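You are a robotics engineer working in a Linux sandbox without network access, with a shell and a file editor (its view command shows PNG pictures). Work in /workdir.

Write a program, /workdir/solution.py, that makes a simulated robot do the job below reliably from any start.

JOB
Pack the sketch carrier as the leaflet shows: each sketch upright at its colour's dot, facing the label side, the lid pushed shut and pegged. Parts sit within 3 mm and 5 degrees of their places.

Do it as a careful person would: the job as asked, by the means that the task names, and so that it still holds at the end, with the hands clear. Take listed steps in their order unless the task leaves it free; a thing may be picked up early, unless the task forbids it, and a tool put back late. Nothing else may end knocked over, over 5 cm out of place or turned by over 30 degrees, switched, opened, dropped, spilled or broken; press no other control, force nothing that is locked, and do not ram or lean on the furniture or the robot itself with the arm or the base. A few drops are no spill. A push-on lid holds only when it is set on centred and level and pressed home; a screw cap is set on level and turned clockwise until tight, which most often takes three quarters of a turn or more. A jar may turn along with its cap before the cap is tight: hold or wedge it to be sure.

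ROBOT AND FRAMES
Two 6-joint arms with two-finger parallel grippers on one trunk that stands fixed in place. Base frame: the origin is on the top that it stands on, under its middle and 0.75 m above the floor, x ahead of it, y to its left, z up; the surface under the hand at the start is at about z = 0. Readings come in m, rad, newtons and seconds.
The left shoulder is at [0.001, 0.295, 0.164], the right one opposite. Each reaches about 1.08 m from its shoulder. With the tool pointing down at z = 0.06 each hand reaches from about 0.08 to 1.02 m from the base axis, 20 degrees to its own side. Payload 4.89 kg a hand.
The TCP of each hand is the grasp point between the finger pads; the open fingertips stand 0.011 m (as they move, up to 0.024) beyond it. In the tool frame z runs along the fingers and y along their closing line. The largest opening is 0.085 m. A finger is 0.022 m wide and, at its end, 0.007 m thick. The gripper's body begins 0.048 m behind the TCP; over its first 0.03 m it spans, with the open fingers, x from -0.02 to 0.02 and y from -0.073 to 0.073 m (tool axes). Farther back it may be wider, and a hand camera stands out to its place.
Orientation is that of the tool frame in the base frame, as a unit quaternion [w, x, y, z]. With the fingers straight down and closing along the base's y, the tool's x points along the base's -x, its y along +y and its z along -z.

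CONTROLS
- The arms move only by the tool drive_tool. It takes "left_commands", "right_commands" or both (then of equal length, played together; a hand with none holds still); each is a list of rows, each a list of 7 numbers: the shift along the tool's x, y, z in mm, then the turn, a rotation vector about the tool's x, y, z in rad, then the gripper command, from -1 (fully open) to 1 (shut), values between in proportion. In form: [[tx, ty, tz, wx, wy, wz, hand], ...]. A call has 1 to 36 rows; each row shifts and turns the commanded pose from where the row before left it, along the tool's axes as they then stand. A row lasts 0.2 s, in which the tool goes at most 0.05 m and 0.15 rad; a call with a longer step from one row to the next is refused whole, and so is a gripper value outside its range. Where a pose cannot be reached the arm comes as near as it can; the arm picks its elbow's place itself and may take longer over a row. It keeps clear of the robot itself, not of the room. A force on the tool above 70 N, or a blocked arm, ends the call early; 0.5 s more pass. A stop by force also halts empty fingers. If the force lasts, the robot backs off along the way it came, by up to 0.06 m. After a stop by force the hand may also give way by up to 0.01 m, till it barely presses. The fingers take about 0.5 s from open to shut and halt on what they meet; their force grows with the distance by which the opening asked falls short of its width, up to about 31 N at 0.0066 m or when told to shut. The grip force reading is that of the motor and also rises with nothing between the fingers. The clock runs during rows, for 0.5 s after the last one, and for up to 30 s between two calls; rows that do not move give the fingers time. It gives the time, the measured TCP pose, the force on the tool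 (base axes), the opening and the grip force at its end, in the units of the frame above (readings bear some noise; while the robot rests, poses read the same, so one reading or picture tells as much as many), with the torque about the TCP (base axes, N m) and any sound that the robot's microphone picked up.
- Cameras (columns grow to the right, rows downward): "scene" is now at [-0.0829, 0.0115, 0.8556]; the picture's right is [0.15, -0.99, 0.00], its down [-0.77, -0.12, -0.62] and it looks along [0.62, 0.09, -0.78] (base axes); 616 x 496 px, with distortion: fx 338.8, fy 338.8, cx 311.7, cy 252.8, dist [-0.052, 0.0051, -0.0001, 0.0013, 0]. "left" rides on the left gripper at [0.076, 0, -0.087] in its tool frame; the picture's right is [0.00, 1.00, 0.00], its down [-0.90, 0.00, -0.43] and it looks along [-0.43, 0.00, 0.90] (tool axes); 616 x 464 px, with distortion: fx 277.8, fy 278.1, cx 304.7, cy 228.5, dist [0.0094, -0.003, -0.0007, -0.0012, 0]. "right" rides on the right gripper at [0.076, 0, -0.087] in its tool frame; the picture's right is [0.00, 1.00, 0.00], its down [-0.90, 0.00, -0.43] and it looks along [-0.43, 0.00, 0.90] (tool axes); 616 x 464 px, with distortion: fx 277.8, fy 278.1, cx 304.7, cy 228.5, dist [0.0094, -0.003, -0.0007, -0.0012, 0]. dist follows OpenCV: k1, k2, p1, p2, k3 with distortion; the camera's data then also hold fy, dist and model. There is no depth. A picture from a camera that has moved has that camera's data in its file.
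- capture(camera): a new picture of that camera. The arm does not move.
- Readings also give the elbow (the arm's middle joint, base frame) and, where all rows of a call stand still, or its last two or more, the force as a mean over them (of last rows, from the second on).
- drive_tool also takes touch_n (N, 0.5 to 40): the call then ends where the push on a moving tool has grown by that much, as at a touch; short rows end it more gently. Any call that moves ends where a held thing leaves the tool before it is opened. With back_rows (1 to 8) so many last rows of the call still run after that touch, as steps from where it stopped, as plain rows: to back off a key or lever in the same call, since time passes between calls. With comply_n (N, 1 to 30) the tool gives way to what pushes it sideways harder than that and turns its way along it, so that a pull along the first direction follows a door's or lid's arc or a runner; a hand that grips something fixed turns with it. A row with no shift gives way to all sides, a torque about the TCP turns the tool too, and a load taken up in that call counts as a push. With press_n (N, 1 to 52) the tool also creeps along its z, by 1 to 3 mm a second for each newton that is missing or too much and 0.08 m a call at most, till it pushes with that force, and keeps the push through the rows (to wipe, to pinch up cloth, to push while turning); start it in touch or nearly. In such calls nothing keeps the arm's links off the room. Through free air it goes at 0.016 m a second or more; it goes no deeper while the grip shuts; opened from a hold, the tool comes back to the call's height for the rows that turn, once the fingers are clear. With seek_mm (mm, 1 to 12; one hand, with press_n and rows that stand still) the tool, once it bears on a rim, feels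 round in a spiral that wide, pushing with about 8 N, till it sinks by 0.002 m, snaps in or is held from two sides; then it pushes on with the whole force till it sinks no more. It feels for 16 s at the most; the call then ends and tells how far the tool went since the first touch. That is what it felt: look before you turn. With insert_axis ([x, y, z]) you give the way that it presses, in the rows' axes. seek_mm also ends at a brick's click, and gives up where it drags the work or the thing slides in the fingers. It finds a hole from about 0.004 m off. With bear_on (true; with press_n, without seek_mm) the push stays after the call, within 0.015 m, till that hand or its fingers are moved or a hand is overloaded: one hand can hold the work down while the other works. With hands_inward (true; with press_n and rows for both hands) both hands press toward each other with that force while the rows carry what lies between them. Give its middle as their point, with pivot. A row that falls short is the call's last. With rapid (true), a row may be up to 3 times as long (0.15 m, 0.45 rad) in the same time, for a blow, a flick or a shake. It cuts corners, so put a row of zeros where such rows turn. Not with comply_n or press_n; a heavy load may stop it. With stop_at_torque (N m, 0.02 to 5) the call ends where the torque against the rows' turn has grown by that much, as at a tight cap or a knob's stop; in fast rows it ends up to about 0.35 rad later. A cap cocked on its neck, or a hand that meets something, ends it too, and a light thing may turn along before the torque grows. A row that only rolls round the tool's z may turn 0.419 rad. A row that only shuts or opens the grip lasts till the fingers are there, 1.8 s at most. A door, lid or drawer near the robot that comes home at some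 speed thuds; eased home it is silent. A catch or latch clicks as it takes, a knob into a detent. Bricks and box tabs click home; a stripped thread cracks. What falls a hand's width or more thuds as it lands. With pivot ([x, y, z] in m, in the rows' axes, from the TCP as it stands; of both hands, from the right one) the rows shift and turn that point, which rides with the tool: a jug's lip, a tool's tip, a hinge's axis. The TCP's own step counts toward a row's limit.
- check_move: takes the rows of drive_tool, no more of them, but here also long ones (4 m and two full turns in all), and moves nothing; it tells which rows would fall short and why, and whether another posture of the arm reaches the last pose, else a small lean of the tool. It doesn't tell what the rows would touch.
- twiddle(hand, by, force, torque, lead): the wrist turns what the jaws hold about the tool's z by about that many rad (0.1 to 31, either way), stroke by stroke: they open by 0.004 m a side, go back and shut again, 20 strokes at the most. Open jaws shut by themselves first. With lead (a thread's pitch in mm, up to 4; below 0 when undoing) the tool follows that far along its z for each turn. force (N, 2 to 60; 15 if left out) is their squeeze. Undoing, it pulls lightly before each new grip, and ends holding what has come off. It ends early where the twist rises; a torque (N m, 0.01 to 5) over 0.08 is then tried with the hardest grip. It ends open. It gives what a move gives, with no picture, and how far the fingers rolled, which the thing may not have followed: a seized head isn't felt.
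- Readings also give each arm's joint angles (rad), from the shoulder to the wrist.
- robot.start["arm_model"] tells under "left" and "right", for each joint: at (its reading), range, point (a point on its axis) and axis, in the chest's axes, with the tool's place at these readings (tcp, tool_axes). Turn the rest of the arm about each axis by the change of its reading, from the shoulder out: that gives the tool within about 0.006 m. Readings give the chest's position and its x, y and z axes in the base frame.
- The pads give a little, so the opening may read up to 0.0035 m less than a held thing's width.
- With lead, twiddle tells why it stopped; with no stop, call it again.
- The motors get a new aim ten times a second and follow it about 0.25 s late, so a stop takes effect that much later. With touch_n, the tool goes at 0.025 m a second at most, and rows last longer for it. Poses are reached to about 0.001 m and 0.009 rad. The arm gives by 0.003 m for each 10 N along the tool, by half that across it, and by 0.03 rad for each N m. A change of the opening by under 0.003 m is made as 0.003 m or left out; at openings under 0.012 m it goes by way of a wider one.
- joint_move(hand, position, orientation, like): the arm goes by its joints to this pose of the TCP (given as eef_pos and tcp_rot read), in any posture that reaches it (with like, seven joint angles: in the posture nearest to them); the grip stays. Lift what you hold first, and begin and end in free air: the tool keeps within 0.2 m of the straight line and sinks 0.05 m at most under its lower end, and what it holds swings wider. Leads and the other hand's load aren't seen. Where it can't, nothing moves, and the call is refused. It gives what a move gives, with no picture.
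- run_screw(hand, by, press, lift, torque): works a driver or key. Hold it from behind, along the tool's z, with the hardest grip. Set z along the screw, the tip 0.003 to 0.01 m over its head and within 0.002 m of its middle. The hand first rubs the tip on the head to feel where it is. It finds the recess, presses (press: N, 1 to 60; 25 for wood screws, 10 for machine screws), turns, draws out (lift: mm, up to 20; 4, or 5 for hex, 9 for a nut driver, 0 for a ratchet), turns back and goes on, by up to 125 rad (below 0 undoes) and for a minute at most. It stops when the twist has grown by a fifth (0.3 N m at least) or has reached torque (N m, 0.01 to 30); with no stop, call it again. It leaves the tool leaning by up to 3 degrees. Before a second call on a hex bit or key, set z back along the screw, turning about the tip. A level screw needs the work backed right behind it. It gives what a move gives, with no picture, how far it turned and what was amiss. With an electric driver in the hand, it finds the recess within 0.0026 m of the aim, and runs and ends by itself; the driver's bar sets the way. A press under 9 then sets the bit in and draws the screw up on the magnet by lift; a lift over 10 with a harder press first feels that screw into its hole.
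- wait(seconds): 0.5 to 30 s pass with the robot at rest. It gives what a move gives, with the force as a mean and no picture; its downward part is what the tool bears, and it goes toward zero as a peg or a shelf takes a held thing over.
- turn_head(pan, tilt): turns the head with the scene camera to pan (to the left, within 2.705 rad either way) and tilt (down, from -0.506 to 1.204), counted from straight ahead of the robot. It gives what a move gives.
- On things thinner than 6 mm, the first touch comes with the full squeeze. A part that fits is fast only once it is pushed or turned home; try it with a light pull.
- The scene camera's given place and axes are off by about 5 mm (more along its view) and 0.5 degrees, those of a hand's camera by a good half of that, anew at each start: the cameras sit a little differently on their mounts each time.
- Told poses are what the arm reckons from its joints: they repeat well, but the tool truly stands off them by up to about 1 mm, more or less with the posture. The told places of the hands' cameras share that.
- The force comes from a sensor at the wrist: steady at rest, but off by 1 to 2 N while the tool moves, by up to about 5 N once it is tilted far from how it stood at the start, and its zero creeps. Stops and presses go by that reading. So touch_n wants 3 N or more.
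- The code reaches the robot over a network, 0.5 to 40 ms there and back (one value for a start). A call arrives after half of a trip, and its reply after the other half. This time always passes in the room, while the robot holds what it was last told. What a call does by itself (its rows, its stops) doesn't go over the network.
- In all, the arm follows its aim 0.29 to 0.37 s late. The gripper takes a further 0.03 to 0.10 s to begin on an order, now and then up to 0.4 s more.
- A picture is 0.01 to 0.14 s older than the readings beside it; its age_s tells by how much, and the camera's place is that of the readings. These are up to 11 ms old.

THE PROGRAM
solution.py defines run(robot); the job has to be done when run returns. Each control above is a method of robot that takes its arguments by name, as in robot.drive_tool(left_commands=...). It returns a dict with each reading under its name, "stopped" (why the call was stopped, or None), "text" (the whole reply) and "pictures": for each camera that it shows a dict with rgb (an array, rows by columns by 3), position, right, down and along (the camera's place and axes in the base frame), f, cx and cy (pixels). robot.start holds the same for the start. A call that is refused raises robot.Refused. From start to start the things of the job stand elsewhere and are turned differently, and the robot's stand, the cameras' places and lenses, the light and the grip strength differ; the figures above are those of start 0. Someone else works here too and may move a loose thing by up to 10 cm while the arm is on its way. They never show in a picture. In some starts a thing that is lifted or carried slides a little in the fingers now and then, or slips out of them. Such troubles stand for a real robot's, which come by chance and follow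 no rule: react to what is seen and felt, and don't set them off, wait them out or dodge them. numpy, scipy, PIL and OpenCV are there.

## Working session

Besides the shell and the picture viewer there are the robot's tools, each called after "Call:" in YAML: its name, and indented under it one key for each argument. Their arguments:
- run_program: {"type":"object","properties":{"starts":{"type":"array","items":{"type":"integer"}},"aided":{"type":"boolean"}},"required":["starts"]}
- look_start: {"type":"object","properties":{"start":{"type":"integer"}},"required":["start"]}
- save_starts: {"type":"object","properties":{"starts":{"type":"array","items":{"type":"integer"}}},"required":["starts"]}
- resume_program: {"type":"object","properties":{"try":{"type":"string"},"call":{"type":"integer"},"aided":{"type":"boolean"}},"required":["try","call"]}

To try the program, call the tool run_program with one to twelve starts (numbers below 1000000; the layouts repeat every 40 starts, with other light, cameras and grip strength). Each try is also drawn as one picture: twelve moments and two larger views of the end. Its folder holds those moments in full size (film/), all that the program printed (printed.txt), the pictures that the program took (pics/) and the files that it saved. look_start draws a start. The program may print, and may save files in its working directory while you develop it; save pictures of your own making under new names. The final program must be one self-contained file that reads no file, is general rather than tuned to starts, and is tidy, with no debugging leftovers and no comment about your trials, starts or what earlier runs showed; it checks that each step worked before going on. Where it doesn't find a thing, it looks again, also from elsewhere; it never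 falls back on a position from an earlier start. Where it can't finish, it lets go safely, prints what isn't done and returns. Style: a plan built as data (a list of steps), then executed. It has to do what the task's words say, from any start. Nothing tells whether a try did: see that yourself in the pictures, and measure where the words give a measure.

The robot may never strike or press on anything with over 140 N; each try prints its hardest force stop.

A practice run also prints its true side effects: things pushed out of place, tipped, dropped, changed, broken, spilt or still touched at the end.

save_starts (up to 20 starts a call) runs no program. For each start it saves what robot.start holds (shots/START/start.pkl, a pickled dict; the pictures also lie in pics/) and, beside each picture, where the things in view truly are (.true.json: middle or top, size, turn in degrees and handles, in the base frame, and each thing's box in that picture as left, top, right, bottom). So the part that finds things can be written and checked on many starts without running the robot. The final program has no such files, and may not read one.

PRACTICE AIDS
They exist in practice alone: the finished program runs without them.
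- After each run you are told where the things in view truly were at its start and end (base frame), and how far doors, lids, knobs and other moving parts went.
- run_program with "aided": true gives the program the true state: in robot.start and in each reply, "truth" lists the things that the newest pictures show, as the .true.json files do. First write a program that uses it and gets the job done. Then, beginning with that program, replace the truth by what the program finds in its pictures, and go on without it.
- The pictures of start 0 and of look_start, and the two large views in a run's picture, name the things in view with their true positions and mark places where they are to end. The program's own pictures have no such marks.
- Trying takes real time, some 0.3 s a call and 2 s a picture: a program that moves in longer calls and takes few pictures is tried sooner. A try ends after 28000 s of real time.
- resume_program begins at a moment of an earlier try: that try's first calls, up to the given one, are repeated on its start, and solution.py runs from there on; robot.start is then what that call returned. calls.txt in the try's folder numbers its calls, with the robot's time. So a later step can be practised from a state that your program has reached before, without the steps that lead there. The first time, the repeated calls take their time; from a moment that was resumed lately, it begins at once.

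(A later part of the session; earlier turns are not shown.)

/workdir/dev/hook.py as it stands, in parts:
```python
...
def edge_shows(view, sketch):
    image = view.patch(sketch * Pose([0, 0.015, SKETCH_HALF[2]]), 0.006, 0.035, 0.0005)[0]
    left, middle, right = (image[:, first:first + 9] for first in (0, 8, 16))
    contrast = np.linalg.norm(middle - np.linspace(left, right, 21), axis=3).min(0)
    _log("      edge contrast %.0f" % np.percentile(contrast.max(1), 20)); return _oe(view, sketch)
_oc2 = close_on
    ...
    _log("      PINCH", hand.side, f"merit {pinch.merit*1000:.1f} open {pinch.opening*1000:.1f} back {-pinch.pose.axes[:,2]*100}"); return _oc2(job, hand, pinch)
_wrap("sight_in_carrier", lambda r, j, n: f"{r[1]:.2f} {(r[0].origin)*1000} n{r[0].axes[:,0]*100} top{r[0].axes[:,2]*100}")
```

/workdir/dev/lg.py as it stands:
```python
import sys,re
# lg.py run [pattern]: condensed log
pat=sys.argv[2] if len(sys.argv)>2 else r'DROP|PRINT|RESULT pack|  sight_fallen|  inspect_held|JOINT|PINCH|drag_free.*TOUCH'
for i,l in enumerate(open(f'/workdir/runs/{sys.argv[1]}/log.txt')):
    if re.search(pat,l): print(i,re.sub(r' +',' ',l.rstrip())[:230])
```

Call:
run_program:
  starts: [1,2,3,5,6,8,12,21]
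  aided: true

```text
start 1: the program ran to its end; ended at 497 s after 375 calls; force stops 0; side effects: none; picture: runs/038_start1/film.png
truly, at the start (base frame, m): pink sea sketch middle [0.611, -0.17, 0.056], turned 90.0 degrees; yellow sea sketch middle [0.501, 0.405, 0.056], turned 90.0 degrees; blue sea sketch middle [0.501, -0.17, 0.056], turned 90.0 degrees; green sea sketch middle [0.611, 0.405, 0.056], turned 90.0 degrees; orange sea sketch middle [0.721, -0.17, 0.056], turned 90.0 degrees; purple sea sketch middle [0.721, 0.405, 0.056], turned 90.0 degrees; sliding lid middle [0.657, 0.242, 0.023], turned 12.0 degrees; locking peg middle [0.662, -0.047, 0.027], turned -44.0 degrees; sketch carrier middle [0.565, 0.056, 0.065], turned 90.0 degrees; sketch carrier leaflet middle [0.319, 0.184, 0.133], turned 91.0 degrees; sketch carrier work board middle [0.6, 0.1, 0.015], turned 90.0 degrees
truly, at the end (base frame, m): pink sea sketch middle [0.622, 0.05, 0.062], turned 91.0 degrees; yellow sea sketch middle [0.602, 0.049, 0.062], turned 91.0 degrees; blue sea sketch middle [0.582, 0.048, 0.062], turned 91.0 degrees; green sea sketch middle [0.562, 0.048, 0.062], turned 91.0 degrees; orange sea sketch middle [0.547, 0.238, 0.015], turned 87.0 degrees; purple sea sketch middle [0.72, 0.405, 0.056], turned 90.0 degrees; sliding lid middle [0.657, 0.242, 0.023], turned 12.0 degrees; sketch carrier leaflet middle [0.319, 0.184, 0.133], turned 91.0 degrees
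pack the orange sketch: injected drop
pack the orange sketch: it slipped out of the right hand
pack the orange sketch: the right hand cannot reach there
Not done: pack the orange sketch; pack the purple sketch; take the hands away

start 2: the program ran to its end; ended at 406 s after 328 calls; force stops 0; side effects: none; picture: runs/038_start2/film.png
truly, at the start (base frame, m): pink sea sketch middle [0.511, -0.22, 0.056], turned 90.0 degrees; yellow sea sketch middle [0.401, 0.355, 0.056], turned 90.0 degrees; blue sea sketch middle [0.401, -0.22, 0.056], turned 90.0 degrees; green sea sketch middle [0.511, 0.355, 0.056], turned 90.0 degrees; orange sea sketch middle [0.621, -0.22, 0.056], turned 90.0 degrees; purple sea sketch middle [0.621, 0.355, 0.056], turned 90.0 degrees; sliding lid middle [0.588, 0.186, 0.023], turned 90.0 degrees; locking peg middle [0.589, -0.125, 0.027], turned 112.0 degrees; sketch carrier middle [0.465, 0.006, 0.065], turned 90.0 degrees; sketch carrier work board middle [0.5, 0.05, 0.015], turned 90.0 degrees; sketch carrier leaflet middle [0.189, 0.066, 0.133], turned 84.0 degrees
truly, at the end (base frame, m): pink sea sketch middle [0.522, 0.002, 0.062], turned 92.0 degrees; yellow sea sketch middle [0.502, 0.0, 0.062], turned 92.0 degrees; blue sea sketch middle [0.482, -0.001, 0.062], turned 92.0 degrees; green sea sketch middle [0.462, 0.0, 0.062], turned 92.0 degrees; orange sea sketch middle [0.442, -0.002, 0.062], turned 92.0 degrees; purple sea sketch middle [0.423, -0.003, 0.062], turned 92.0 degrees; sliding lid middle [0.588, 0.186, 0.023], turned 90.0 degrees; locking peg middle [0.589, -0.125, 0.027], turned 112.0 degrees; sketch carrier leaflet middle [0.192, 0.067, 0.133], turned 83.0 degrees
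pack the purple sketch: injected drop
The carrier is packed, shut and pegged.

start 3: the program ran to its end; ended at 954 s after 754 calls; force stops 0; side effects: none; picture: runs/038_start3/film.png
truly, at the start (base frame, m): pink sea sketch middle [0.561, -0.22, 0.056], turned 90.0 degrees; yellow sea sketch middle [0.451, 0.355, 0.056], turned 90.0 degrees; blue sea sketch middle [0.451, -0.22, 0.056], turned 90.0 degrees; green sea sketch middle [0.561, 0.355, 0.056], turned 90.0 degrees; orange sea sketch middle [0.671, -0.22, 0.056], turned 90.0 degrees; purple sea sketch middle [0.671, 0.355, 0.056], turned 90.0 degrees; sliding lid middle [0.638, 0.186, 0.023], turned 90.0 degrees; locking peg middle [0.653, -0.124, 0.027], turned 125.0 degrees; sketch carrier middle [0.515, 0.006, 0.065], turned 90.0 degrees; sketch carrier work board middle [0.55, 0.05, 0.015], turned 90.0 degrees; sketch carrier leaflet middle [0.245, -0.01, 0.133], turned 94.0 degrees
truly, at the end (base frame, m): pink sea sketch middle [0.581, 0.003, 0.062], turned 93.0 degrees; yellow sea sketch middle [0.561, 0.001, 0.062], turned 93.0 degrees; blue sea sketch middle [0.541, 0.0, 0.062], turned 93.0 degrees; green sea sketch middle [0.521, -0.001, 0.062], turned 93.0 degrees; orange sea sketch middle [0.502, -0.002, 0.062], turned 93.0 degrees; purple sea sketch middle [0.482, -0.004, 0.062], turned 93.0 degrees; sliding lid middle [0.638, 0.186, 0.023], turned 90.0 degrees; locking peg middle [0.653, -0.124, 0.027], turned 125.0 degrees
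pack the yellow sketch: injected drop
pack the blue sketch: injected drop
pack the green sketch: injected drop
pack the orange sketch: injected drop
pack the purple sketch: injected drop
The carrier is packed, shut and pegged.

start 5: the program ran to its end; ended at 893 s after 689 calls; force stops 0; side effects: none; picture: runs/038_start5/film.png
truly, at the start (base frame, m): pink sea sketch middle [0.561, -0.22, 0.056], turned 90.0 degrees; yellow sea sketch middle [0.451, 0.355, 0.056], turned 90.0 degrees; blue sea sketch middle [0.451, -0.22, 0.056], turned 90.0 degrees; green sea sketch middle [0.561, 0.355, 0.056], turned 90.0 degrees; orange sea sketch middle [0.671, -0.22, 0.056], turned 90.0 degrees; purple sea sketch middle [0.671, 0.355, 0.056], turned 90.0 degrees; sliding lid middle [0.638, 0.186, 0.023], turned 90.0 degrees; locking peg middle [0.627, -0.118, 0.027], turned 137.0 degrees; sketch carrier middle [0.515, 0.006, 0.065], turned 90.0 degrees; sketch carrier work board middle [0.55, 0.05, 0.015], turned 90.0 degrees; sketch carrier leaflet middle [0.225, -0.001, 0.133], turned 96.0 degrees
truly, at the end (base frame, m): pink sea sketch middle [0.568, -0.002, 0.062], turned 91.0 degrees; yellow sea sketch middle [0.548, -0.002, 0.062], turned 91.0 degrees; blue sea sketch middle [0.528, -0.003, 0.062], turned 91.0 degrees; green sea sketch middle [0.508, -0.003, 0.062], turned 91.0 degrees; orange sea sketch middle [0.488, -0.003, 0.062], turned 91.0 degrees; purple sea sketch middle [0.468, -0.003, 0.062], turned 91.0 degrees; sliding lid middle [0.638, 0.186, 0.023], turned 90.0 degrees; locking peg middle [0.627, -0.118, 0.027], turned 137.0 degrees
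pack the yellow sketch: injected drop
pack the blue sketch: injected drop
pack the green sketch: injected drop
pack the orange sketch: injected drop
pack the purple sketch: injected drop
The carrier is packed, shut and pegged.

start 6: the program ran to its end; ended at 622 s after 486 calls; force stops 0; side effects: none; picture: runs/038_start6/film.png
truly, at the start (base frame, m): pink sea sketch middle [0.561, -0.22, 0.056], turned 90.0 degrees; yellow sea sketch middle [0.451, 0.355, 0.056], turned 90.0 degrees; blue sea sketch middle [0.451, -0.22, 0.056], turned 90.0 degrees; green sea sketch middle [0.561, 0.355, 0.056], turned 90.0 degrees; orange sea sketch middle [0.671, -0.22, 0.056], turned 90.0 degrees; purple sea sketch middle [0.671, 0.355, 0.056], turned 90.0 degrees; sliding lid middle [0.673, 0.2, 0.023], turned 2.0 degrees; locking peg middle [0.618, -0.034, 0.027], turned -103.0 degrees; sketch carrier middle [0.515, 0.006, 0.065], turned 90.0 degrees; sketch carrier work board middle [0.55, 0.05, 0.015], turned 90.0 degrees; sketch carrier leaflet middle [0.216, 0.048, 0.133], turned 85.0 degrees
truly, at the end (base frame, m): pink sea sketch middle [0.574, 0.001, 0.062], turned 92.0 degrees; yellow sea sketch middle [0.554, 0.0, 0.062], turned 92.0 degrees; blue sea sketch middle [0.534, -0.002, 0.062], turned 92.0 degrees; green sea sketch middle [0.514, -0.002, 0.062], turned 92.0 degrees; orange sea sketch middle [0.494, -0.002, 0.062], turned 92.0 degrees; purple sea sketch middle [0.474, -0.003, 0.062], turned 92.0 degrees; sliding lid middle [0.673, 0.2, 0.023], turned 2.0 degrees; sketch carrier leaflet middle [0.216, 0.048, 0.133], turned 85.0 degrees
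pack the green sketch: injected drop
pack the orange sketch: injected drop
pack the purple sketch: injected drop
The carrier is packed, shut and pegged.

start 8: the program ran to its end; ended at 290 s after 247 calls; force stops 0; side effects: none; picture: runs/038_start8/film.png
truly, at the start (base frame, m): pink sea sketch middle [0.511, -0.32, 0.056], turned 90.0 degrees; yellow sea sketch middle [0.401, 0.255, 0.056], turned 90.0 degrees; blue sea sketch middle [0.401, -0.32, 0.056], turned 90.0 degrees; green sea sketch middle [0.511, 0.255, 0.056], turned 90.0 degrees; orange sea sketch middle [0.621, -0.32, 0.056], turned 90.0 degrees; purple sea sketch middle [0.621, 0.255, 0.056], turned 90.0 degrees; sliding lid middle [0.588, 0.086, 0.023], turned 90.0 degrees; locking peg middle [0.67, -0.159, 0.016], turned -56.0 degrees; sketch carrier leaflet middle [0.186, -0.064, 0.133], turned 88.0 degrees; sketch carrier middle [0.465, -0.094, 0.065], turned 90.0 degrees; sketch carrier work board middle [0.5, -0.05, 0.015], turned 90.0 degrees
truly, at the end (base frame, m): pink sea sketch middle [0.519, -0.1, 0.062], turned 91.0 degrees; yellow sea sketch middle [0.5, -0.101, 0.062], turned 91.0 degrees; blue sea sketch middle [0.424, -0.11, 0.119], turned 47.0 degrees; green sea sketch middle [0.511, 0.255, 0.056], turned 90.0 degrees; orange sea sketch middle [0.621, -0.32, 0.056], turned 90.0 degrees; purple sea sketch middle [0.621, 0.255, 0.056], turned 90.0 degrees; sliding lid middle [0.588, 0.086, 0.023], turned 90.0 degrees; locking peg middle [0.67, -0.159, 0.016], turned -56.0 degrees; sketch carrier middle [0.47, -0.095, 0.065], turned 91.0 degrees; sketch carrier leaflet middle [0.198, -0.068, 0.133], turned 91.0 degrees
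pack the blue sketch: injected drop
pack the blue sketch: there is no room for the fingers round it
pack the blue sketch: there is no room for the fingers round it
Not done: pack the blue sketch; pack the green sketch; pack the orange sketch; pack the purple sketch; take the hands away

start 12: the program ran to its end; ended at 954 s after 705 calls; force stops 0; side effects: none; picture: runs/038_start12/film.png
truly, at the start (base frame, m): pink sea sketch middle [0.561, -0.22, 0.056], turned 90.0 degrees; yellow sea sketch middle [0.451, 0.355, 0.056], turned 90.0 degrees; blue sea sketch middle [0.451, -0.22, 0.056], turned 90.0 degrees; green sea sketch middle [0.561, 0.355, 0.056], turned 90.0 degrees; orange sea sketch middle [0.671, -0.22, 0.056], turned 90.0 degrees; purple sea sketch middle [0.671, 0.355, 0.056], turned 90.0 degrees; sliding lid middle [0.604, 0.195, 0.023], turned 176.0 degrees; locking peg middle [0.687, -0.084, 0.027], turned 171.0 degrees; sketch carrier middle [0.515, 0.006, 0.065], turned 90.0 degrees; sketch carrier work board middle [0.55, 0.05, 0.015], turned 90.0 degrees; sketch carrier leaflet middle [0.226, 0.073, 0.133], turned 82.0 degrees
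truly, at the end (base frame, m): pink sea sketch middle [0.568, -0.001, 0.062], turned 91.0 degrees; yellow sea sketch middle [0.548, -0.002, 0.062], turned 91.0 degrees; blue sea sketch middle [0.528, -0.002, 0.062], turned 91.0 degrees; green sea sketch middle [0.508, -0.003, 0.062], turned 91.0 degrees; orange sea sketch middle [0.488, -0.003, 0.062], turned 91.0 degrees; purple sea sketch middle [0.469, -0.003, 0.062], turned 91.0 degrees; sliding lid middle [0.604, 0.195, 0.023], turned 176.0 degrees; locking peg middle [0.687, -0.084, 0.027], turned 171.0 degrees; sketch carrier leaflet middle [0.226, 0.073, 0.133], turned 82.0 degrees
pack the blue sketch: injected drop
pack the green sketch: injected drop
pack the orange sketch: injected drop
pack the purple sketch: injected drop
The carrier is packed, shut and pegged.

start 21: the program ran to its end; ended at 889 s after 685 calls; force stops 0; side effects: none; picture: runs/038_start21/film.png
truly, at the start (base frame, m): pink sea sketch middle [0.511, -0.27, 0.056], turned 90.0 degrees; yellow sea sketch middle [0.401, 0.305, 0.056], turned 90.0 degrees; blue sea sketch middle [0.401, -0.27, 0.056], turned 90.0 degrees; green sea sketch middle [0.511, 0.305, 0.056], turned 90.0 degrees; orange sea sketch middle [0.621, -0.27, 0.056], turned 90.0 degrees; purple sea sketch middle [0.621, 0.305, 0.056], turned 90.0 degrees; sliding lid middle [0.588, 0.136, 0.023], turned 90.0 degrees; locking peg middle [0.541, -0.182, 0.027], turned -162.0 degrees; sketch carrier middle [0.465, -0.044, 0.065], turned 90.0 degrees; sketch carrier work board middle [0.5, 0.0, 0.015], turned 90.0 degrees; sketch carrier leaflet middle [0.195, 0.099, 0.133], turned 91.0 degrees
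truly, at the end (base frame, m): pink sea sketch middle [0.52, -0.051, 0.062], turned 91.0 degrees; yellow sea sketch middle [0.5, -0.051, 0.062], turned 91.0 degrees; blue sea sketch middle [0.481, -0.051, 0.062], turned 91.0 degrees; green sea sketch middle [0.461, -0.051, 0.062], turned 91.0 degrees; orange sea sketch middle [0.551, 0.036, 0.058], turned -85.0 degrees; purple sea sketch middle [0.621, 0.305, 0.056], turned 90.0 degrees; sliding lid middle [0.588, 0.136, 0.023], turned 90.0 degrees; locking peg middle [0.541, -0.182, 0.027], turned -162.0 degrees; sketch carrier leaflet middle [0.203, 0.102, 0.133], turned 89.0 degrees
pack the blue sketch: injected drop
pack the green sketch: injected drop
pack the green sketch: it doesn't go into its slot
pack the orange sketch: injected drop
pack the orange sketch: it slipped out of the left hand
pack the orange sketch: it doesn't show
Not done: pack the orange sketch; pack the purple sketch; take the hands away
```

```bash
cd /workdir; for r in runs/038_*; do echo $r; grep -E "^DROP|^LANDED|RESULT pack|edge contrast|sight_in_carrier [0-9]|^PRINT.*: [it][th]" $r/log.txt | sed -n '/DROP/,$p' | sed -E "s/'size': [^]]*\], //; s/, 'foot.*//; s/RESULT pack the \w+ sketch//; s/LANDED \w+ //; s/ top\[.*//; s/edge contrast/ec/; s/sight_in_carrier/sic/; s/PRINT pack the \w+ sketch//; s/ +/ /g; s/'//g" | tr '\n' ' ' | sed 's/DROP/\n DROP/g' | cut -c1-260; done;  cat runs/038_*/log.txt | grep "edge contrast" | awk '{print $3}' | sort -n | uniq -c | awk '{printf "%s:%s ",$2,$1}'
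```

```text
runs/038_start1

 DROP orange 0 {centre: [0.548, 0.045, 0.127], yaw: 92.0, tilt: 40  ec 9  sic 0.73 [549.6 49. 128.1] n[99.6 7.3 4.8] : it slipped out of the right hand  ec 5  sic 0.26 [611.1 44.6 62.3] n[-92. 4. 39.1] : the right hand cannot reach there  False 
runs/038_start12

 DROP blue -1 {centre: [0.527, -0.011, 0.127], yaw: 90.0, tilt: 48  ec 3  sic 1.03 [527.4 -9.6 129.6] n[-100. 0.9 1.3]  ec 116  True 
 DROP green -3 {centre: [0.507, -0.01, 0.127], yaw: 90.0, tilt: 47  ec 3  sic 1.03 [506.9 -9.5 129. ] n[100. 1.2 1.1]  ec 88  True 
 DROP orange -1 {centre: [0.488, -0.011, 0.127], yaw: 91.0, tilt: 47  ec 3  sic 0.57 [487.2 -8.1 128.6] n[-100. -0.8 2. ]  ec 131  True 
 DROP purple 0 {centre: [0.465, 0.012, 0.12], yaw: 101.0, tilt: 51  ec 11  sic 1.71 [463.9 12.5 120.9] n[ 92.9 -16. 33.5]  ec 124  True 
runs/038_start2

 DROP purple -1 {centre: [0.423, -0.009, 0.127], yaw: 92.0, tilt: 45  ec 2  sic 0.74 [423.3 -8. 127.6] n[-99.9 -2.6 2. ]  ec 143  True 
runs/038_start21

 DROP blue -1 {centre: [0.481, -0.06, 0.127], yaw: 92.0, tilt: 47  ec 2  sic 1.16 [480.7 -59.7 130.1] n[-99.9 1.9 4.6]  ec 124  True 
 DROP green -3 {centre: [0.458, -0.059, 0.127], yaw: 91.0, tilt: 45  ec 2  sic 0.97 [457.9 -56.3 129.1] n[100. 1.4 0.8] : it doesnt go into its slot  ec 7  ec 88  True 
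 DROP orange -1 {centre: [0.438, -0.061, 0.127], yaw: 91.0, tilt: 47  ec 2  sic 0.58 [437.4 -59.6 128.4] n[-100. -0.3 0.6] : it slipped out of the left hand  ec 3  sic 0.05 [489.2 -57.2 60.9] n[-61.1 22.8 75.8] : it doesnt show  False 
runs/038_start3

 DROP yellow -1 {centre: [0.548, -0.009, 0.127], yaw: 90.0, tilt: 46  ec 2  sic 1.26 [548.3 -9.2 129.4] n[-100. 0.2 0.6]  ec 157  True 
 DROP blue 0 {centre: [0.528, -0.012, 0.128], yaw: 87.0, tilt: 49  ec 3  sic 1.05 [527.4 -11.2 130.2] n[100. -1.5 2.7]  ec 138  True 
 DROP green -1 {centre: [0.511, -0.007, 0.127], yaw: 91.0, tilt: 43  ec 3  sic 0.99 [511.4 -5.6 129.5] n[99.9 2.7 2. ]  ec 107  True 
 DROP orange 0 {centre: [0.493, -0.01, 0.127], yaw: 91.0, tilt: 46  ec 2  sic 0.55 [490.6 -8.6 127.7] n[-99.9 2.5 4.9]  ec 159  True 
 DROP purple 0 {centre: [0.473, -0.01, 0.127], yaw: 87.0, tilt: 46  ec 5  sic 1.34 [471.2 -11.1 125.3] n[96. 16. 22.9]  ec 146  True 
runs/038_start5

 DROP yellow -1 {centre: [0.548, -0.008, 0.127], yaw: 90.0, tilt: 45  ec 3  sic 0.77 [547.9 -5.4 127.3] n[100. 0.3 1.4]  ec 153  True 
 DROP blue 0 {centre: [0.528, -0.006, 0.126], yaw: 89.0, tilt: 43  ec 3  sic 1.05 [528.8 -6.4 126.1] n[-97. 16.7 17.7]  ec 142  True 
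 DROP green -1 {centre: [0.504, -0.007, 0.127], yaw: 89.0, tilt: 43  ec 4  sic 1.02 [503. -4.2 128.7] n[100. -1.1 0.7]  ec 108  True 
 DROP orange -1 {centre: [0.486, -0.011, 0.127], yaw: 92.0, tilt: 47  ec 4  sic 0.55 [487.4 -6.8 126.1] n[99.9 3.6 1. ]  ec 145  True 
 DROP purple -1 {centre: [0.467, -0.01, 0.127], yaw: 91.0, tilt: 44  ec 3  sic 1.13 [465.6 -7.5 128.8] n[100. 2.1 0.2]  ec 135  True 
runs/038_start6

 DROP green -3 {centre: [0.512, -0.009, 0.127], yaw: 92.0, tilt: 46  ec 2  sic 0.94 [513.1 -9.3 128.9] n[-100. -1.8 0.5]  ec 103  True 
 DROP orange -1 {centre: [0.49, -0.011, 0.127], yaw: 91.0, tilt: 46  ec 3  sic 0.74 [491.1 -8.8 125.9] n[99. 9.1 10.4]  ec 135  True 
 DROP purple 1 {centre: [0.492, 0.004, 0.126], yaw: 102.0, tilt: 36  ec 3  sic 1.25 [493.3 2.3 126.5] n[95.8 4.2 28.4]  ec 113  True 
runs/038_start8

 DROP blue 0 {centre: [0.424, -0.11, 0.119], yaw: 47.0, tilt: 84  ec 2  sic 3.04 [ 423.6 -111. 118.7] n[18.4 4.8 98.2] : there is no room for the fingers round it  ec 2  sic 3.02 [ 423.4 -111.2 118.5] n[18.2 4.5 98.2] : there is no room for the fingers round i
2:9 3:11 4:2 5:2 7:1 9:1 11:1 88:2 103:2 107:1 108:1 110:1 112:1 113:2 114:1 116:1 117:1 118:2 122:1 124:2 125:2 127:1 131:1 132:2 135:2 138:2 139:1 142:1 143:2 144:1 145:1 146:1 147:2 153:1 157:1 159:1 
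```

```bash
cd /workdir; python3 dev/lg.py 038_start1 '' | sed -n '/LANDED/,$p' | grep -v "fit_carrier" | sed -E 's/ e\[.*F\[/ F[/' | cut -c1-190 | grep -v -E "sight_in_carrier \[|PIC.*TRUTH *$|/park " | head -70
```

```text
188 LANDED orange {'centre': [0.548, 0.045, 0.127], 'size': [0.125, 0.003, 0.09], 'yaw': 92.0, 'tilt': 40, 'foot_top_z': [0.053, 0.202]}
189 PRINT pack the orange sketch: injected drop
191  234.2 l sketch_is_packed/watch_carrier [487.5 53.5 240. ] F[-0.3 -1.2 1. ] gap60.3
194  edge contrast 9
195  edge_shows False
197  241.0 r take_standing/locate_standing/sight_standing [ 632.1 -199.7 210. ] F[ 0. -0.6 0.2] gap14.7
199  find_sketch None
200  242.9 r take_standing/locate_standing/sight_standing [ 582.1 -199.7 210. ] F[-0.1 -0.2 -0.3] gap14.7
202  find_sketch None
203  244.9 r take_standing/locate_standing/sight_standing [ 632.1 -199.7 210. ] F[-0.7 -0.5 0.2] gap14.7
205  find_sketch None
207  spot_sketch purple [722.3 419.1 56. ]
209  252.0 l pinch_fallen/locate_fallen/sight_standing [632.3 389.1 210. ] F[ 0.1 -0.6 0.4] gap15.3
211  find_sketch [721.8 405.9 56. ] y-179.7 t1.4,-0.0
222  sight_in_carrier 0.73 [549.6 49. 128.1] n[99.6 7.3 4.8] top[-8.4 63.2 77.1]
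224  PINCH left merit 8.0 open 14.0 back [-8.4 63.2 77.1]
225  275.0 l pinch_raised_edge/close_on/close_on [543.1 98.1 187.9] F[0.1 0.5 0.1] gap15.3
226  275.9 l close_on/close_on/reach_for [543.1 98.1 187.9] F[0.1 0.2 0.3] gap15.3
227  277.6 l close_on/close_on/reach_for [545.2 82.3 168.7] F[-0.1 0.1 0.4] gap15.3
228  279.2 l pinch_raised_edge/close_on/close_on [545.2 82.3 168.7] F[-0.1 0. 0.2] gap2.7
229  281.1 l lift [545.2 82.3 298.7] F[-0.4 -0.2 -0.8] gap2.7
230  287.2 l inspect_held [602.4 271.7 237.2] F[0.2 0.5 0.3] gap2.7
231  292.0 r inspect_held [507. 197.8 382. ] F[-1. 0.9 0.5] gap14.7
232  PIC 48 right inspect_held TRUTH orange [602. 234. 195.] y-90.0 t44
233  inspect_held [-2.8 -0. 55.7] top[ 1.1 0. -100. ] guess [-0. 0. 52.6] [ -0. -0. -100.]
235  303.2 l hand_over [602.4 275.9 237.4] F[-1. -0.3 -0.3] gap2.7
236  307.6 r hand_over [602.4 152.3 284. ] F[-1.6 0.6 0.9] gap30.0
237  308.4 r hand_over/take/reach_for [602.4 169.8 266.1] F[-1.6 0.8 0.5] gap30.0
238  310.1 r hand_over/take/reach_for [602.4 187.3 248.3] F[-1.9 0.6 0.8] gap30.0
239  312.0 r hand_over/take [602.4 187.3 248.3] F[-2.1 0.3 1.1] gap2.7
240  313.7 l hand_over/release [602.7 275.9 237.3] F[-1. -0.4 -0.4] gap30.0
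241  315.5 l hand_over/release [602.6 311.2 272.7] F[-0.4 -0.3 0. ] gap30.0
243  324.7 r inspect_held [602.4 186.8 247.7] F[-1.8 0.8 0.4] gap0.0 stopped in row 27 (right hand): the held thing left the tool; the commanded pose is now th thud
244 PRINT pack the orange sketch: it slipped out of the right hand
245  326.4 r clear_hands/clear/release [603. 187.3 247.7] F[-1.6 0.8 0.5] gap9.9 thud
246  327.9 r clear_hands/clear/release [603.1 158.9 275.9] F[-1.7 0.7 -0.1] gap9.9
248  337.9 l sketch_is_packed/watch_carrier [487.4 52.6 240. ] F[-0.1 -0.2 0.8] gap30.0
249  PIC 49 left sketch_is_packed/watch_carrier TRUTH green [562. 48. 62.] y91.0 t0; orange [540. 238. 14.] y87.0 t88
251  edge contrast 5
252  edge_shows False
254  344.9 r take_standing/locate_standing/sight_standing [ 632.1 -199.7 210. ] F[ 0. -0.3 -0.1] gap14.7
256  find_sketch None
257  346.9 r take_standing/locate_standing/sight_standing [ 582.1 -199.7 210. ] F[-0.5 -0.4 -0.1] gap14.7
259  find_sketch None
260  348.8 r take_standing/locate_standing/sight_standing [ 632.1 -199.7 210. ] F[-0.7 -0.4 0.2] gap14.7
262  find_sketch None
272  sight_in_carrier 0.26 [611.1 44.6 62.3] n[-92. 4. 39.1] top[39.3 5.7 91.8]
273  362.8 r pinch_fallen/locate_fallen/fallen_spots [ 677.3 -143.3 379.4] F[-0.2 -0.2 -0.1] gap14.7
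276  find_fallen 0.39 [556.7 6. 92.4] y-150.3 t41.4,-43.4 n[-65.1 -37.2 66.1] top[ 22.5 -92.7 -30. ]
277  367.7 r pinch_fallen/locate_fallen/fallen_spots [587.6 -8.8 345.8] F[-0.3 -0.5 -0.3] gap14.7
280  find_fallen 0.30 [681.2 -99.6 124.8] y-58.5 t66.6,-22.1 n[ 20.8 -33.9 91.7] top[ 96.3 23.7 -13. ]
281  373.2 r pinch_fallen/locate_fallen/fallen_spots [ 561.5 -102.3 361.8] F[-0.5 0.5 0.1] gap14.7
284  find_fallen 0.55 [945.5 17.1 107. ] y173.0 t-65.1,24.1 n[-41.9 5.1 -90.7] top[-11.3 98.8 10.8]
285  sight_fallen None
286  381.1 r pinch_fallen/locate_fallen/fallen_spots [ 767. -277.8 413. ] F[-0.5 0. -0.3] gap14.7
289  find_fallen 0.34 [ 570.6 -186.7 130.8] y54.4 t37.9,-32.2 n[46. 64.1 61.4] top[-81.3 2.6 58.2]
290  389.8 r pinch_fallen/locate_fallen/fallen_spots [ 647.2 -197.7 340.7] F[-1.2 0.3 0.1] gap14.7
293  find_fallen 0.51 [542.5 49.2 84.5] y-120.9 t46.9,-14.0 n[-35.1 -58.7 73. ] top[ -4.6 -76.8 -63.9]
294  394.9 r pinch_fallen/locate_fallen/sight_fallen [534.3 35.6 272.1] F[-0.9 0.4 0.5] gap14.7
296  find_fallen 0.39 [577.3 6.3 78.8] y-2.5 t42.0,46.3 n[74.2 -3.3 66.9] top[ 11.2 -97.9 -17.2]
297  399.3 r pinch_fallen/locate_fallen/sight_fallen [546.9 38.6 272.4] F[-1. -0.1 -0.2] gap14.7
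299  find_fallen 0.56 [521.2 16.3 116.5] y167.1 t86.5,-0.9 n[-6. 1.4 99.8] top[-99.8 -2.8 -6. ]
300  405.3 r pinch_fallen/locate_fallen/sight_fallen [497.9 21.8 265.4] F[-1. 0.8 0.3] gap14.7
302  find_fallen 0.42 [556.3 87.5 55.2] y47.6 t45.0,-44.1 n[47.7 52.2 70.7] top[-81.1 57.2 12.4]
303  409.8 r pinch_fallen/locate_fallen/sight_fallen [559.7 48.6 272. ] F[-0.7 -0.2 -0.4] gap14.7
305  find_fallen 0.06 [518.7 47.3 155.8] y-149.8 t9.5,32.9 n[-85.2 -49.7 16.6] top[-15.8 54.5 82.3]
306  414.6 r pinch_fallen/locate_fallen/sight_fallen [525.2 -9.1 262.7] F[-1.5 1.2 0.5] gap14.7
308  find_fallen 0.38 [592.6 31.4 160.1] y42.7 t65.0,21.5 n[31.1 28.7 90.6] top[ 92.1 -32.7 -21.2]
309  sight_fallen None
311  424.7 l pinch_fallen/locate_fallen/fallen_spots [482.1 148.2 305.7] F[ 0.1 -0.4 0.5] gap14.7
```

```bash
cd /workdir; python3 dev/lg.py 038_start21 '' | sed -n '/LANDED green/,$p' | grep -v "fit_carrier" | sed -E 's/ e\[.*F\[/ F[/' | cut -c1-170 | grep -v -E "/sight_in_carrier \[|PIC.*TRUTH *$|/park |sight_standing|find_sketch|fallen_spots \[" | head -120
```

```text
246 LANDED green {'centre': [0.458, -0.059, 0.127], 'size': [0.125, 0.003, 0.09], 'yaw': 91.0, 'tilt': 45, 'foot_top_z': [0.051, 0.203]}
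247 PRINT pack the green sketch: injected drop
249  353.6 l sketch_is_packed/watch_carrier [404.7 -45.3 240. ] F[ 0.1 -0.1 -0.1] gap14.7
252  edge contrast 2
253  edge_shows False
272  sight_in_carrier 0.97 [457.9 -56.3 129.1] n[100. 1.4 0.8] top[-1.6 70. 71.4]
274  PINCH right merit 8.0 open 14.0 back [ 0.4 -71.4 70. ]
275  380.4 r pinch_raised_edge/close_on/close_on [ 458.3 -124.3 195.7] F[-0.6 1.5 0.6] gap14.7
276  381.3 r close_on/close_on/reach_for [ 458.3 -124.3 195.7] F[-0.7 1.3 0.3] gap14.7
277  383.0 r close_on/close_on/reach_for [ 458.2 -106.4 178.2] F[-1.3 1.4 -0.3] gap14.7
278  384.8 r pinch_raised_edge/close_on/close_on [ 458.2 -106.4 178.2] F[-1.2 1.8 0.2] gap2.9
279  386.7 r lift [ 458.2 -106.4 308.2] F[-0.9 1.5 -0.8] gap2.9
280  393.0 r inspect_held [560. 85.8 249.6] F[-1. 0.7 -0.2] gap2.9
281  396.8 l inspect_held [466.3 171.6 381.5] F[ 0. 0.4 -1.7] gap14.7
282  PIC 60 left inspect_held TRUTH green [561. 135. 200.] y90.0 t135
283  inspect_held [-0.5 -0. 69.4] top[100. 0. 0.3] guess [-0. -0. 70.1] [100. 0. -0.]
285  406.7 r hand_over [560. 86.7 249.5] F[-1.3 1.2 -0.2] gap2.9
286  409.9 l hand_over [560. 206.3 270.5] F[ 0. -0.1 -2.6] gap29.9
287  410.8 l hand_over/take/reach_for [560. 188.6 252.9] F[-0.5 -0.2 -2.1] gap29.9
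288  412.7 l hand_over/take/reach_for [560. 170.9 235.2] F[ 0.1 0.7 -2.3] gap29.9
289  414.6 l hand_over/take [560. 170.9 235.2] F[ 0.5 0.4 -2.5] gap2.9
290  416.3 r hand_over/release [560.2 85.9 249.6] F[-1.3 0.9 -0.1] gap29.9
291  418.3 r hand_over/release [560.1 50.5 284.9] F[-1.1 1.8 -0.5] gap29.9
293  428.0 l inspect_held [560. 170.8 235.4] F[-0.2 0.1 -3. ] gap2.9
294  432.8 r inspect_held [464.1 99. 380.9] F[ 0.8 0.8 -0.6] gap14.7
295  PIC 61 right inspect_held TRUTH green [560. 130. 195.] y-90.0 t41
296  inspect_held [ 0.1 -0. 56.7] top[ 7.2 -0. -99.7] guess [ 0. 0. 50.] [ -0. 0. -100.]
298  443.7 l hand_over [560. 175.4 240.1] F[-0.7 0.2 -2.5] gap2.9
299  447.5 r hand_over [560. 58.5 288.9] F[-0.9 0.9 0.3] gap29.9
300  448.4 r hand_over/take/reach_for [560. 74.9 269.9] F[-1.1 0.9 0.5] gap29.9
301  450.2 r hand_over/take/reach_for [560. 91.2 251. ] F[-0.9 0.6 0. ] gap29.9
302  451.9 r hand_over/take [560. 91.2 251. ] F[-1.1 1.2 0.2] gap2.9
303  453.6 l hand_over/release [560. 175.4 240.1] F[-0.7 0.3 -2.1] gap29.9
304  455.3 l hand_over/release [560. 210.8 275.5] F[-0.8 -0.4 -2.1] gap29.9
306  464.5 r inspect_held [560. 87.7 247.7] F[-1. 1.2 0.4] gap2.9
307  468.5 l inspect_held [465.3 171.6 380.7] F[-0.4 0.3 -1.7] gap14.7
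308  PIC 62 left inspect_held TRUTH green [560. 135. 198.] y90.0 t134
309  inspect_held [ 0.9 -0. 68.1] top[100. 0. -2.2] guess [-0. -0. 67.5] [100. 0. -0.]
311  478.3 r hand_over [560. 86.7 247.5] F[-1.3 1.1 0. ] gap2.9
312  481.3 l hand_over [560. 204.5 272.3] F[ 0. -0.3 -1.8] gap29.9
313  482.2 l hand_over/take/reach_for [560. 187.2 254.2] F[-0.2 -0.1 -2. ] gap29.9
314  483.9 l hand_over/take/reach_for [560. 170. 236.1] F[-0.4 0. -1.8] gap29.9
315  485.9 l hand_over/take [560. 170. 236.1] F[-0.1 0.4 -1.8] gap2.9
316  487.6 r hand_over/release [560. 86.7 247.5] F[-1. 1.4 0.2] gap29.9
317  489.5 r hand_over/release [560. 51.3 282.9] F[-1.2 1.3 0. ] gap29.9
319  499.2 l inspect_held [560. 170.8 235.4] F[-0.6 0.3 -2.5] gap2.9
320  504.1 r inspect_held [465. 98.6 381.4] F[ 0.3 1. -0.7] gap14.7
321  PIC 63 right inspect_held TRUTH green [561. 133. 199.] y-90.0 t45
322  inspect_held [ 0.2 -0. 51.9] top[ 0.9 -0. -100. ] guess [-0. 0. 50.] [ 0. -0. -100.]
323  508.8 r park [ 360. -340. 380.] F[-0.3 0.1 -0.2] gap14.7
324  515.4 l insert_sketch/watch_carrier [459.8 -61.2 240. ] F[ 0.4 0.2 -0.8] gap2.9
325  PIC 64 left insert_sketch/watch_carrier TRUTH green [461. -65. 186.] y91.0 t4
327  held_sketch [460.9 -60.2 191.4] y1.1 t0.2,-0.0 d[-0. 1.4 0.5]
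328  516.6 l insert_sketch/lower_into_slot [459.6 -49.7 226.5] F[ 0.1 -0.5 -0.8] gap2.9
329  518.4 l insert_sketch/lower_into_slot [459.6 -49.7 210. ] F[ 0.9 -0.1 0.7] gap2.9 TOUCH
330  519.6 l insert_sketch [460. -50.1 240. ] F[ 0. -0.2 -0.6] gap2.9
331  520.9 l insert_sketch/watch_carrier [459.7 -61.1 240. ] F[ 0. 0.3 -0.7] gap2.9
332  PIC 65 left insert_sketch/watch_carrier TRUTH green [459. -64. 185.] y91.0 t4
334  held_sketch [459.3 -59.8 191.1] y0.6 t-0.4,-0.1 d[-0. 1.2 0.9]
335  522.1 l insert_sketch/lower_into_slot [459.7 -48.7 226.1] F[ 0.4 0.2 -0.6] gap2.9
336  524.0 l insert_sketch/lower_into_slot [459.7 -48.7 209.6] F[-0.2 0. 0.9] gap2.9 TOUCH
337  525.1 l insert_sketch [459.4 -49. 240. ] F[ 0.2 0.4 -0.8] gap2.9
338  526.4 l insert_sketch/watch_carrier [459.9 -61.4 240. ] F[-0.5 0.1 -0.5] gap2.9
339  PIC 66 left insert_sketch/watch_carrier TRUTH green [460. -64. 185.] y91.0 t4
341  held_sketch [459.9 -59.9 190.2] y1.1 t0.2,-0.2 d[-0. 1.3 0.6]
342  527.6 l insert_sketch/lower_into_slot [459.6 -50.9 226.4] F[ 0.1 0. -1. ] gap2.9
343  529.4 l insert_sketch/lower_into_slot [459.6 -50.9 209.9] F[0.3 0.2 0.6] gap2.9 TOUCH
344  530.5 l insert_sketch [459.9 -50.9 240. ] F[ 0. 0.3 -0.5] gap2.9
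345  531.9 l insert_sketch/watch_carrier [459.8 -61.4 240. ] F[ 0.2 0. -0.5] gap2.9
346  PIC 67 left insert_sketch/watch_carrier TRUTH green [459. -65. 185.] y91.0 t4
348  held_sketch [459.5 -60.1 190.4] y0.6 t0.1,-0.3 d[-0. 1.5 0.6]
349  533.1 l insert_sketch/lower_into_slot [460.7 -49.9 226.4] F[-0.3 0.3 -0.1] gap2.9
350  535.0 l insert_sketch/lower_into_slot [460.7 -49.9 209.9] F[0.2 0.1 0. ] gap2.9 TOUCH
351  536.2 l insert_sketch [460.9 -49.6 240. ] F[ 0.2 0.1 -1.2] gap2.9
352  537.5 l insert_sketch/watch_carrier [459.8 -61.2 240. ] F[ 0.2 0.5 -0.5] gap2.9
353  PIC 68 left insert_sketch/watch_carrier TRUTH green [459. -65. 185.] y91.0 t5
355  held_sketch [459.4 -59.7 191.3] y0.6 t0.1,-0.4 d[-0. 1.7 1.4]
356  538.7 l insert_sketch/lower_into_slot [458.6 -50.2 225.6] F[ 0.1 -0.2 0.5] gap2.9
357  540.5 l insert_sketch/lower_into_slot [458.6 -50.2 209.1] F[ 0.2 -0.2 0.6] gap2.9 TOUCH
358  541.6 l insert_sketch [458.3 -50. 240. ] F[ 0.4 0.2 -0.6] gap2.9
359  542.9 l insert_sketch/watch_carrier [459.8 -61.2 240. ] F[ 0.1 0.3 -0.3] gap2.9
360  PIC 69 left insert_sketch/watch_carrier TRUTH green [460. -65. 185.] y91.0 t5
362  held_sketch [459.5 -59.7 191.5] y1.1 t-0.3,-0.3 d[-0. 1.7 1.4]
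363  544.1 l insert_sketch/lower_into_slot [459.5 -48.3 225.6] F[-0.3 0.3 -0.9] gap2.9
364  545.9 l insert_sketch/lower_into_slot [459.5 -48.3 209.1] F[0.4 0.5 0.8] gap2.9 TOUCH
365  547.0 l insert_sketch [459.8 -48.3 240. ] F[ 0.4 0.4 -1. ] gap2.9
366  548.4 l insert_sketch/watch_carrier [459.7 -61.3 240. ] F[ 0.2 0.5 -0.9] gap2.9
367  PIC 70 left insert_sketch/watch_carrier TRUTH green [459. -65. 186.] y91.0 t5
369  held_sketch [459.1 -59.7 191.9] y0.6 t0.2,-0.3 d[-0. 1.6 1.7]
370  549.6 l insert_sketch/lower_into_slot [459.6 -52.4 225.3] F[-0.2 -0.4 -0.2] gap2.9
371  551.4 l insert_sketch/lower_into_slot [459.6 -52.4 208.8] F[-0.2 0.2 -0.3] gap2.9 TOUCH
372  552.6 l insert_sketch [460.2 -51.8 240. ] F[ 0. 0. -0.9] gap2.9
373 PRINT pack the green sketch: it doesn't go into its slot
374  555.9 l clear_hands/clear [512.8 305.2 141. ] F[ 0.2 0.1 -0.2] gap2.9
375  558.8 l clear_hands/clear [512.8 305.2 104. ] F[ 0.4 -0.3 -0.4] gap2.9 TOUCH
376  560.5 l clear_hands/clear/release [512.1 305.3 114.9] F[-0.3 0. 0. ] gap12.8
377  562.1 l clear_hands/clear/release [513.2 305. 154.8] F[ 0.3 0.3 -0.3] gap12.8
379  568.8 l sketch_is_packed/watch_carrier [404.5 -45.8 240. ] F[ 0.6 -0.1 -0.3] gap12.8
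380  PIC 71 left sketch_is_packed/watch_carrier TRUTH green [511. 302. 56.] y90.0 t2; carrier [470. -46. 65.] y91.0 t0
382  edge contrast 7
383  edge_shows False
387  575.0 l take_standing/take_standing/locate_standing [611.7 272. 210. ] F[0.3 0. 0.1] gap16.1
389  576.9 l take_standing/take_standing [512.9 302. 166. ] F[ 0.8 -0.1 -0.3] gap40.0
390  577.9 l take_standing/take/reach_for [512.9 302. 131. ] F[ 0.4 -0.1 -0.1] gap40.0
391  579.8 l take_standing/take/reach_for [512.9 302. 106. ] F[-0.1 -0.2 0.7] gap40.0
392  581.5 l take_standing/take_standing/take [512.9 302. 106. ] F[-3. 0.1 1. ] gap3.3
393  583.4 l take_standing/take_standing/lift [512.9 302. 240. ] F[ 0.2 0.3 -1.1] gap2.9
394  586.8 l insert_sketch/watch_carrier [459.6 -61.4 240. ] F[ 0.4 0.6 -1.1] gap2.9
395  PIC 74 left insert_sketch/watch_carrier TRUTH green [460. -62. 178.] y91.0 t0
397  held_sketch [460.4 -61.8 179.8] y0.9 t0.2,-0.0 d[ 0. -0.4 -10.8]
398  587.8 l insert_sketch/lower_into_slot [459.6 -47.9 237.8] F[ 0.2 -0.4 -0.4] gap2.9
399  589.7 l insert_sketch/lower_into_slot [459.6 -47.9 221.3] F[-0.3 -0.2 -0.6] gap2.9
400  591.0 l insert_sketch/lower_into_slot [459.6 -50.9 221.3] F[ 0.1 -0.1 -0.6] gap2.9
401  593.7 l insert_sketch/lower_into_slot [459.6 -50.9 201.8] F[ 0.1 0.1 -0.6] gap2.9
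402  597.5 l insert_sketch/lower_into_slot [459.6 -50.9 130.8] F[-0.4 -0.1 -0.2] gap2.9
403  599.5 l insert_sketch/lower_into_slot [459.6 -50.9 118.8] F[0.3 1. 0.4] gap2.9 TOUCH
404  601.0 l insert_sketch/release [459.2 -50.9 123.9] F[0.6 0.8 0.1] gap7.7
405  602.7 l insert_sketch/release [459.1 -50.9 163.8] F[ 0.1 0.5 -0.2] gap7.7
406  604.4 l [459. -50.8 183.9] F[ 0.4 0. -0.6] gap60.1
407  606.5 l sketch_is_packed/watch_carrier [404.5 -45.6 240. ] F[ 0.7 -0.1 -0.2] gap60.1
```

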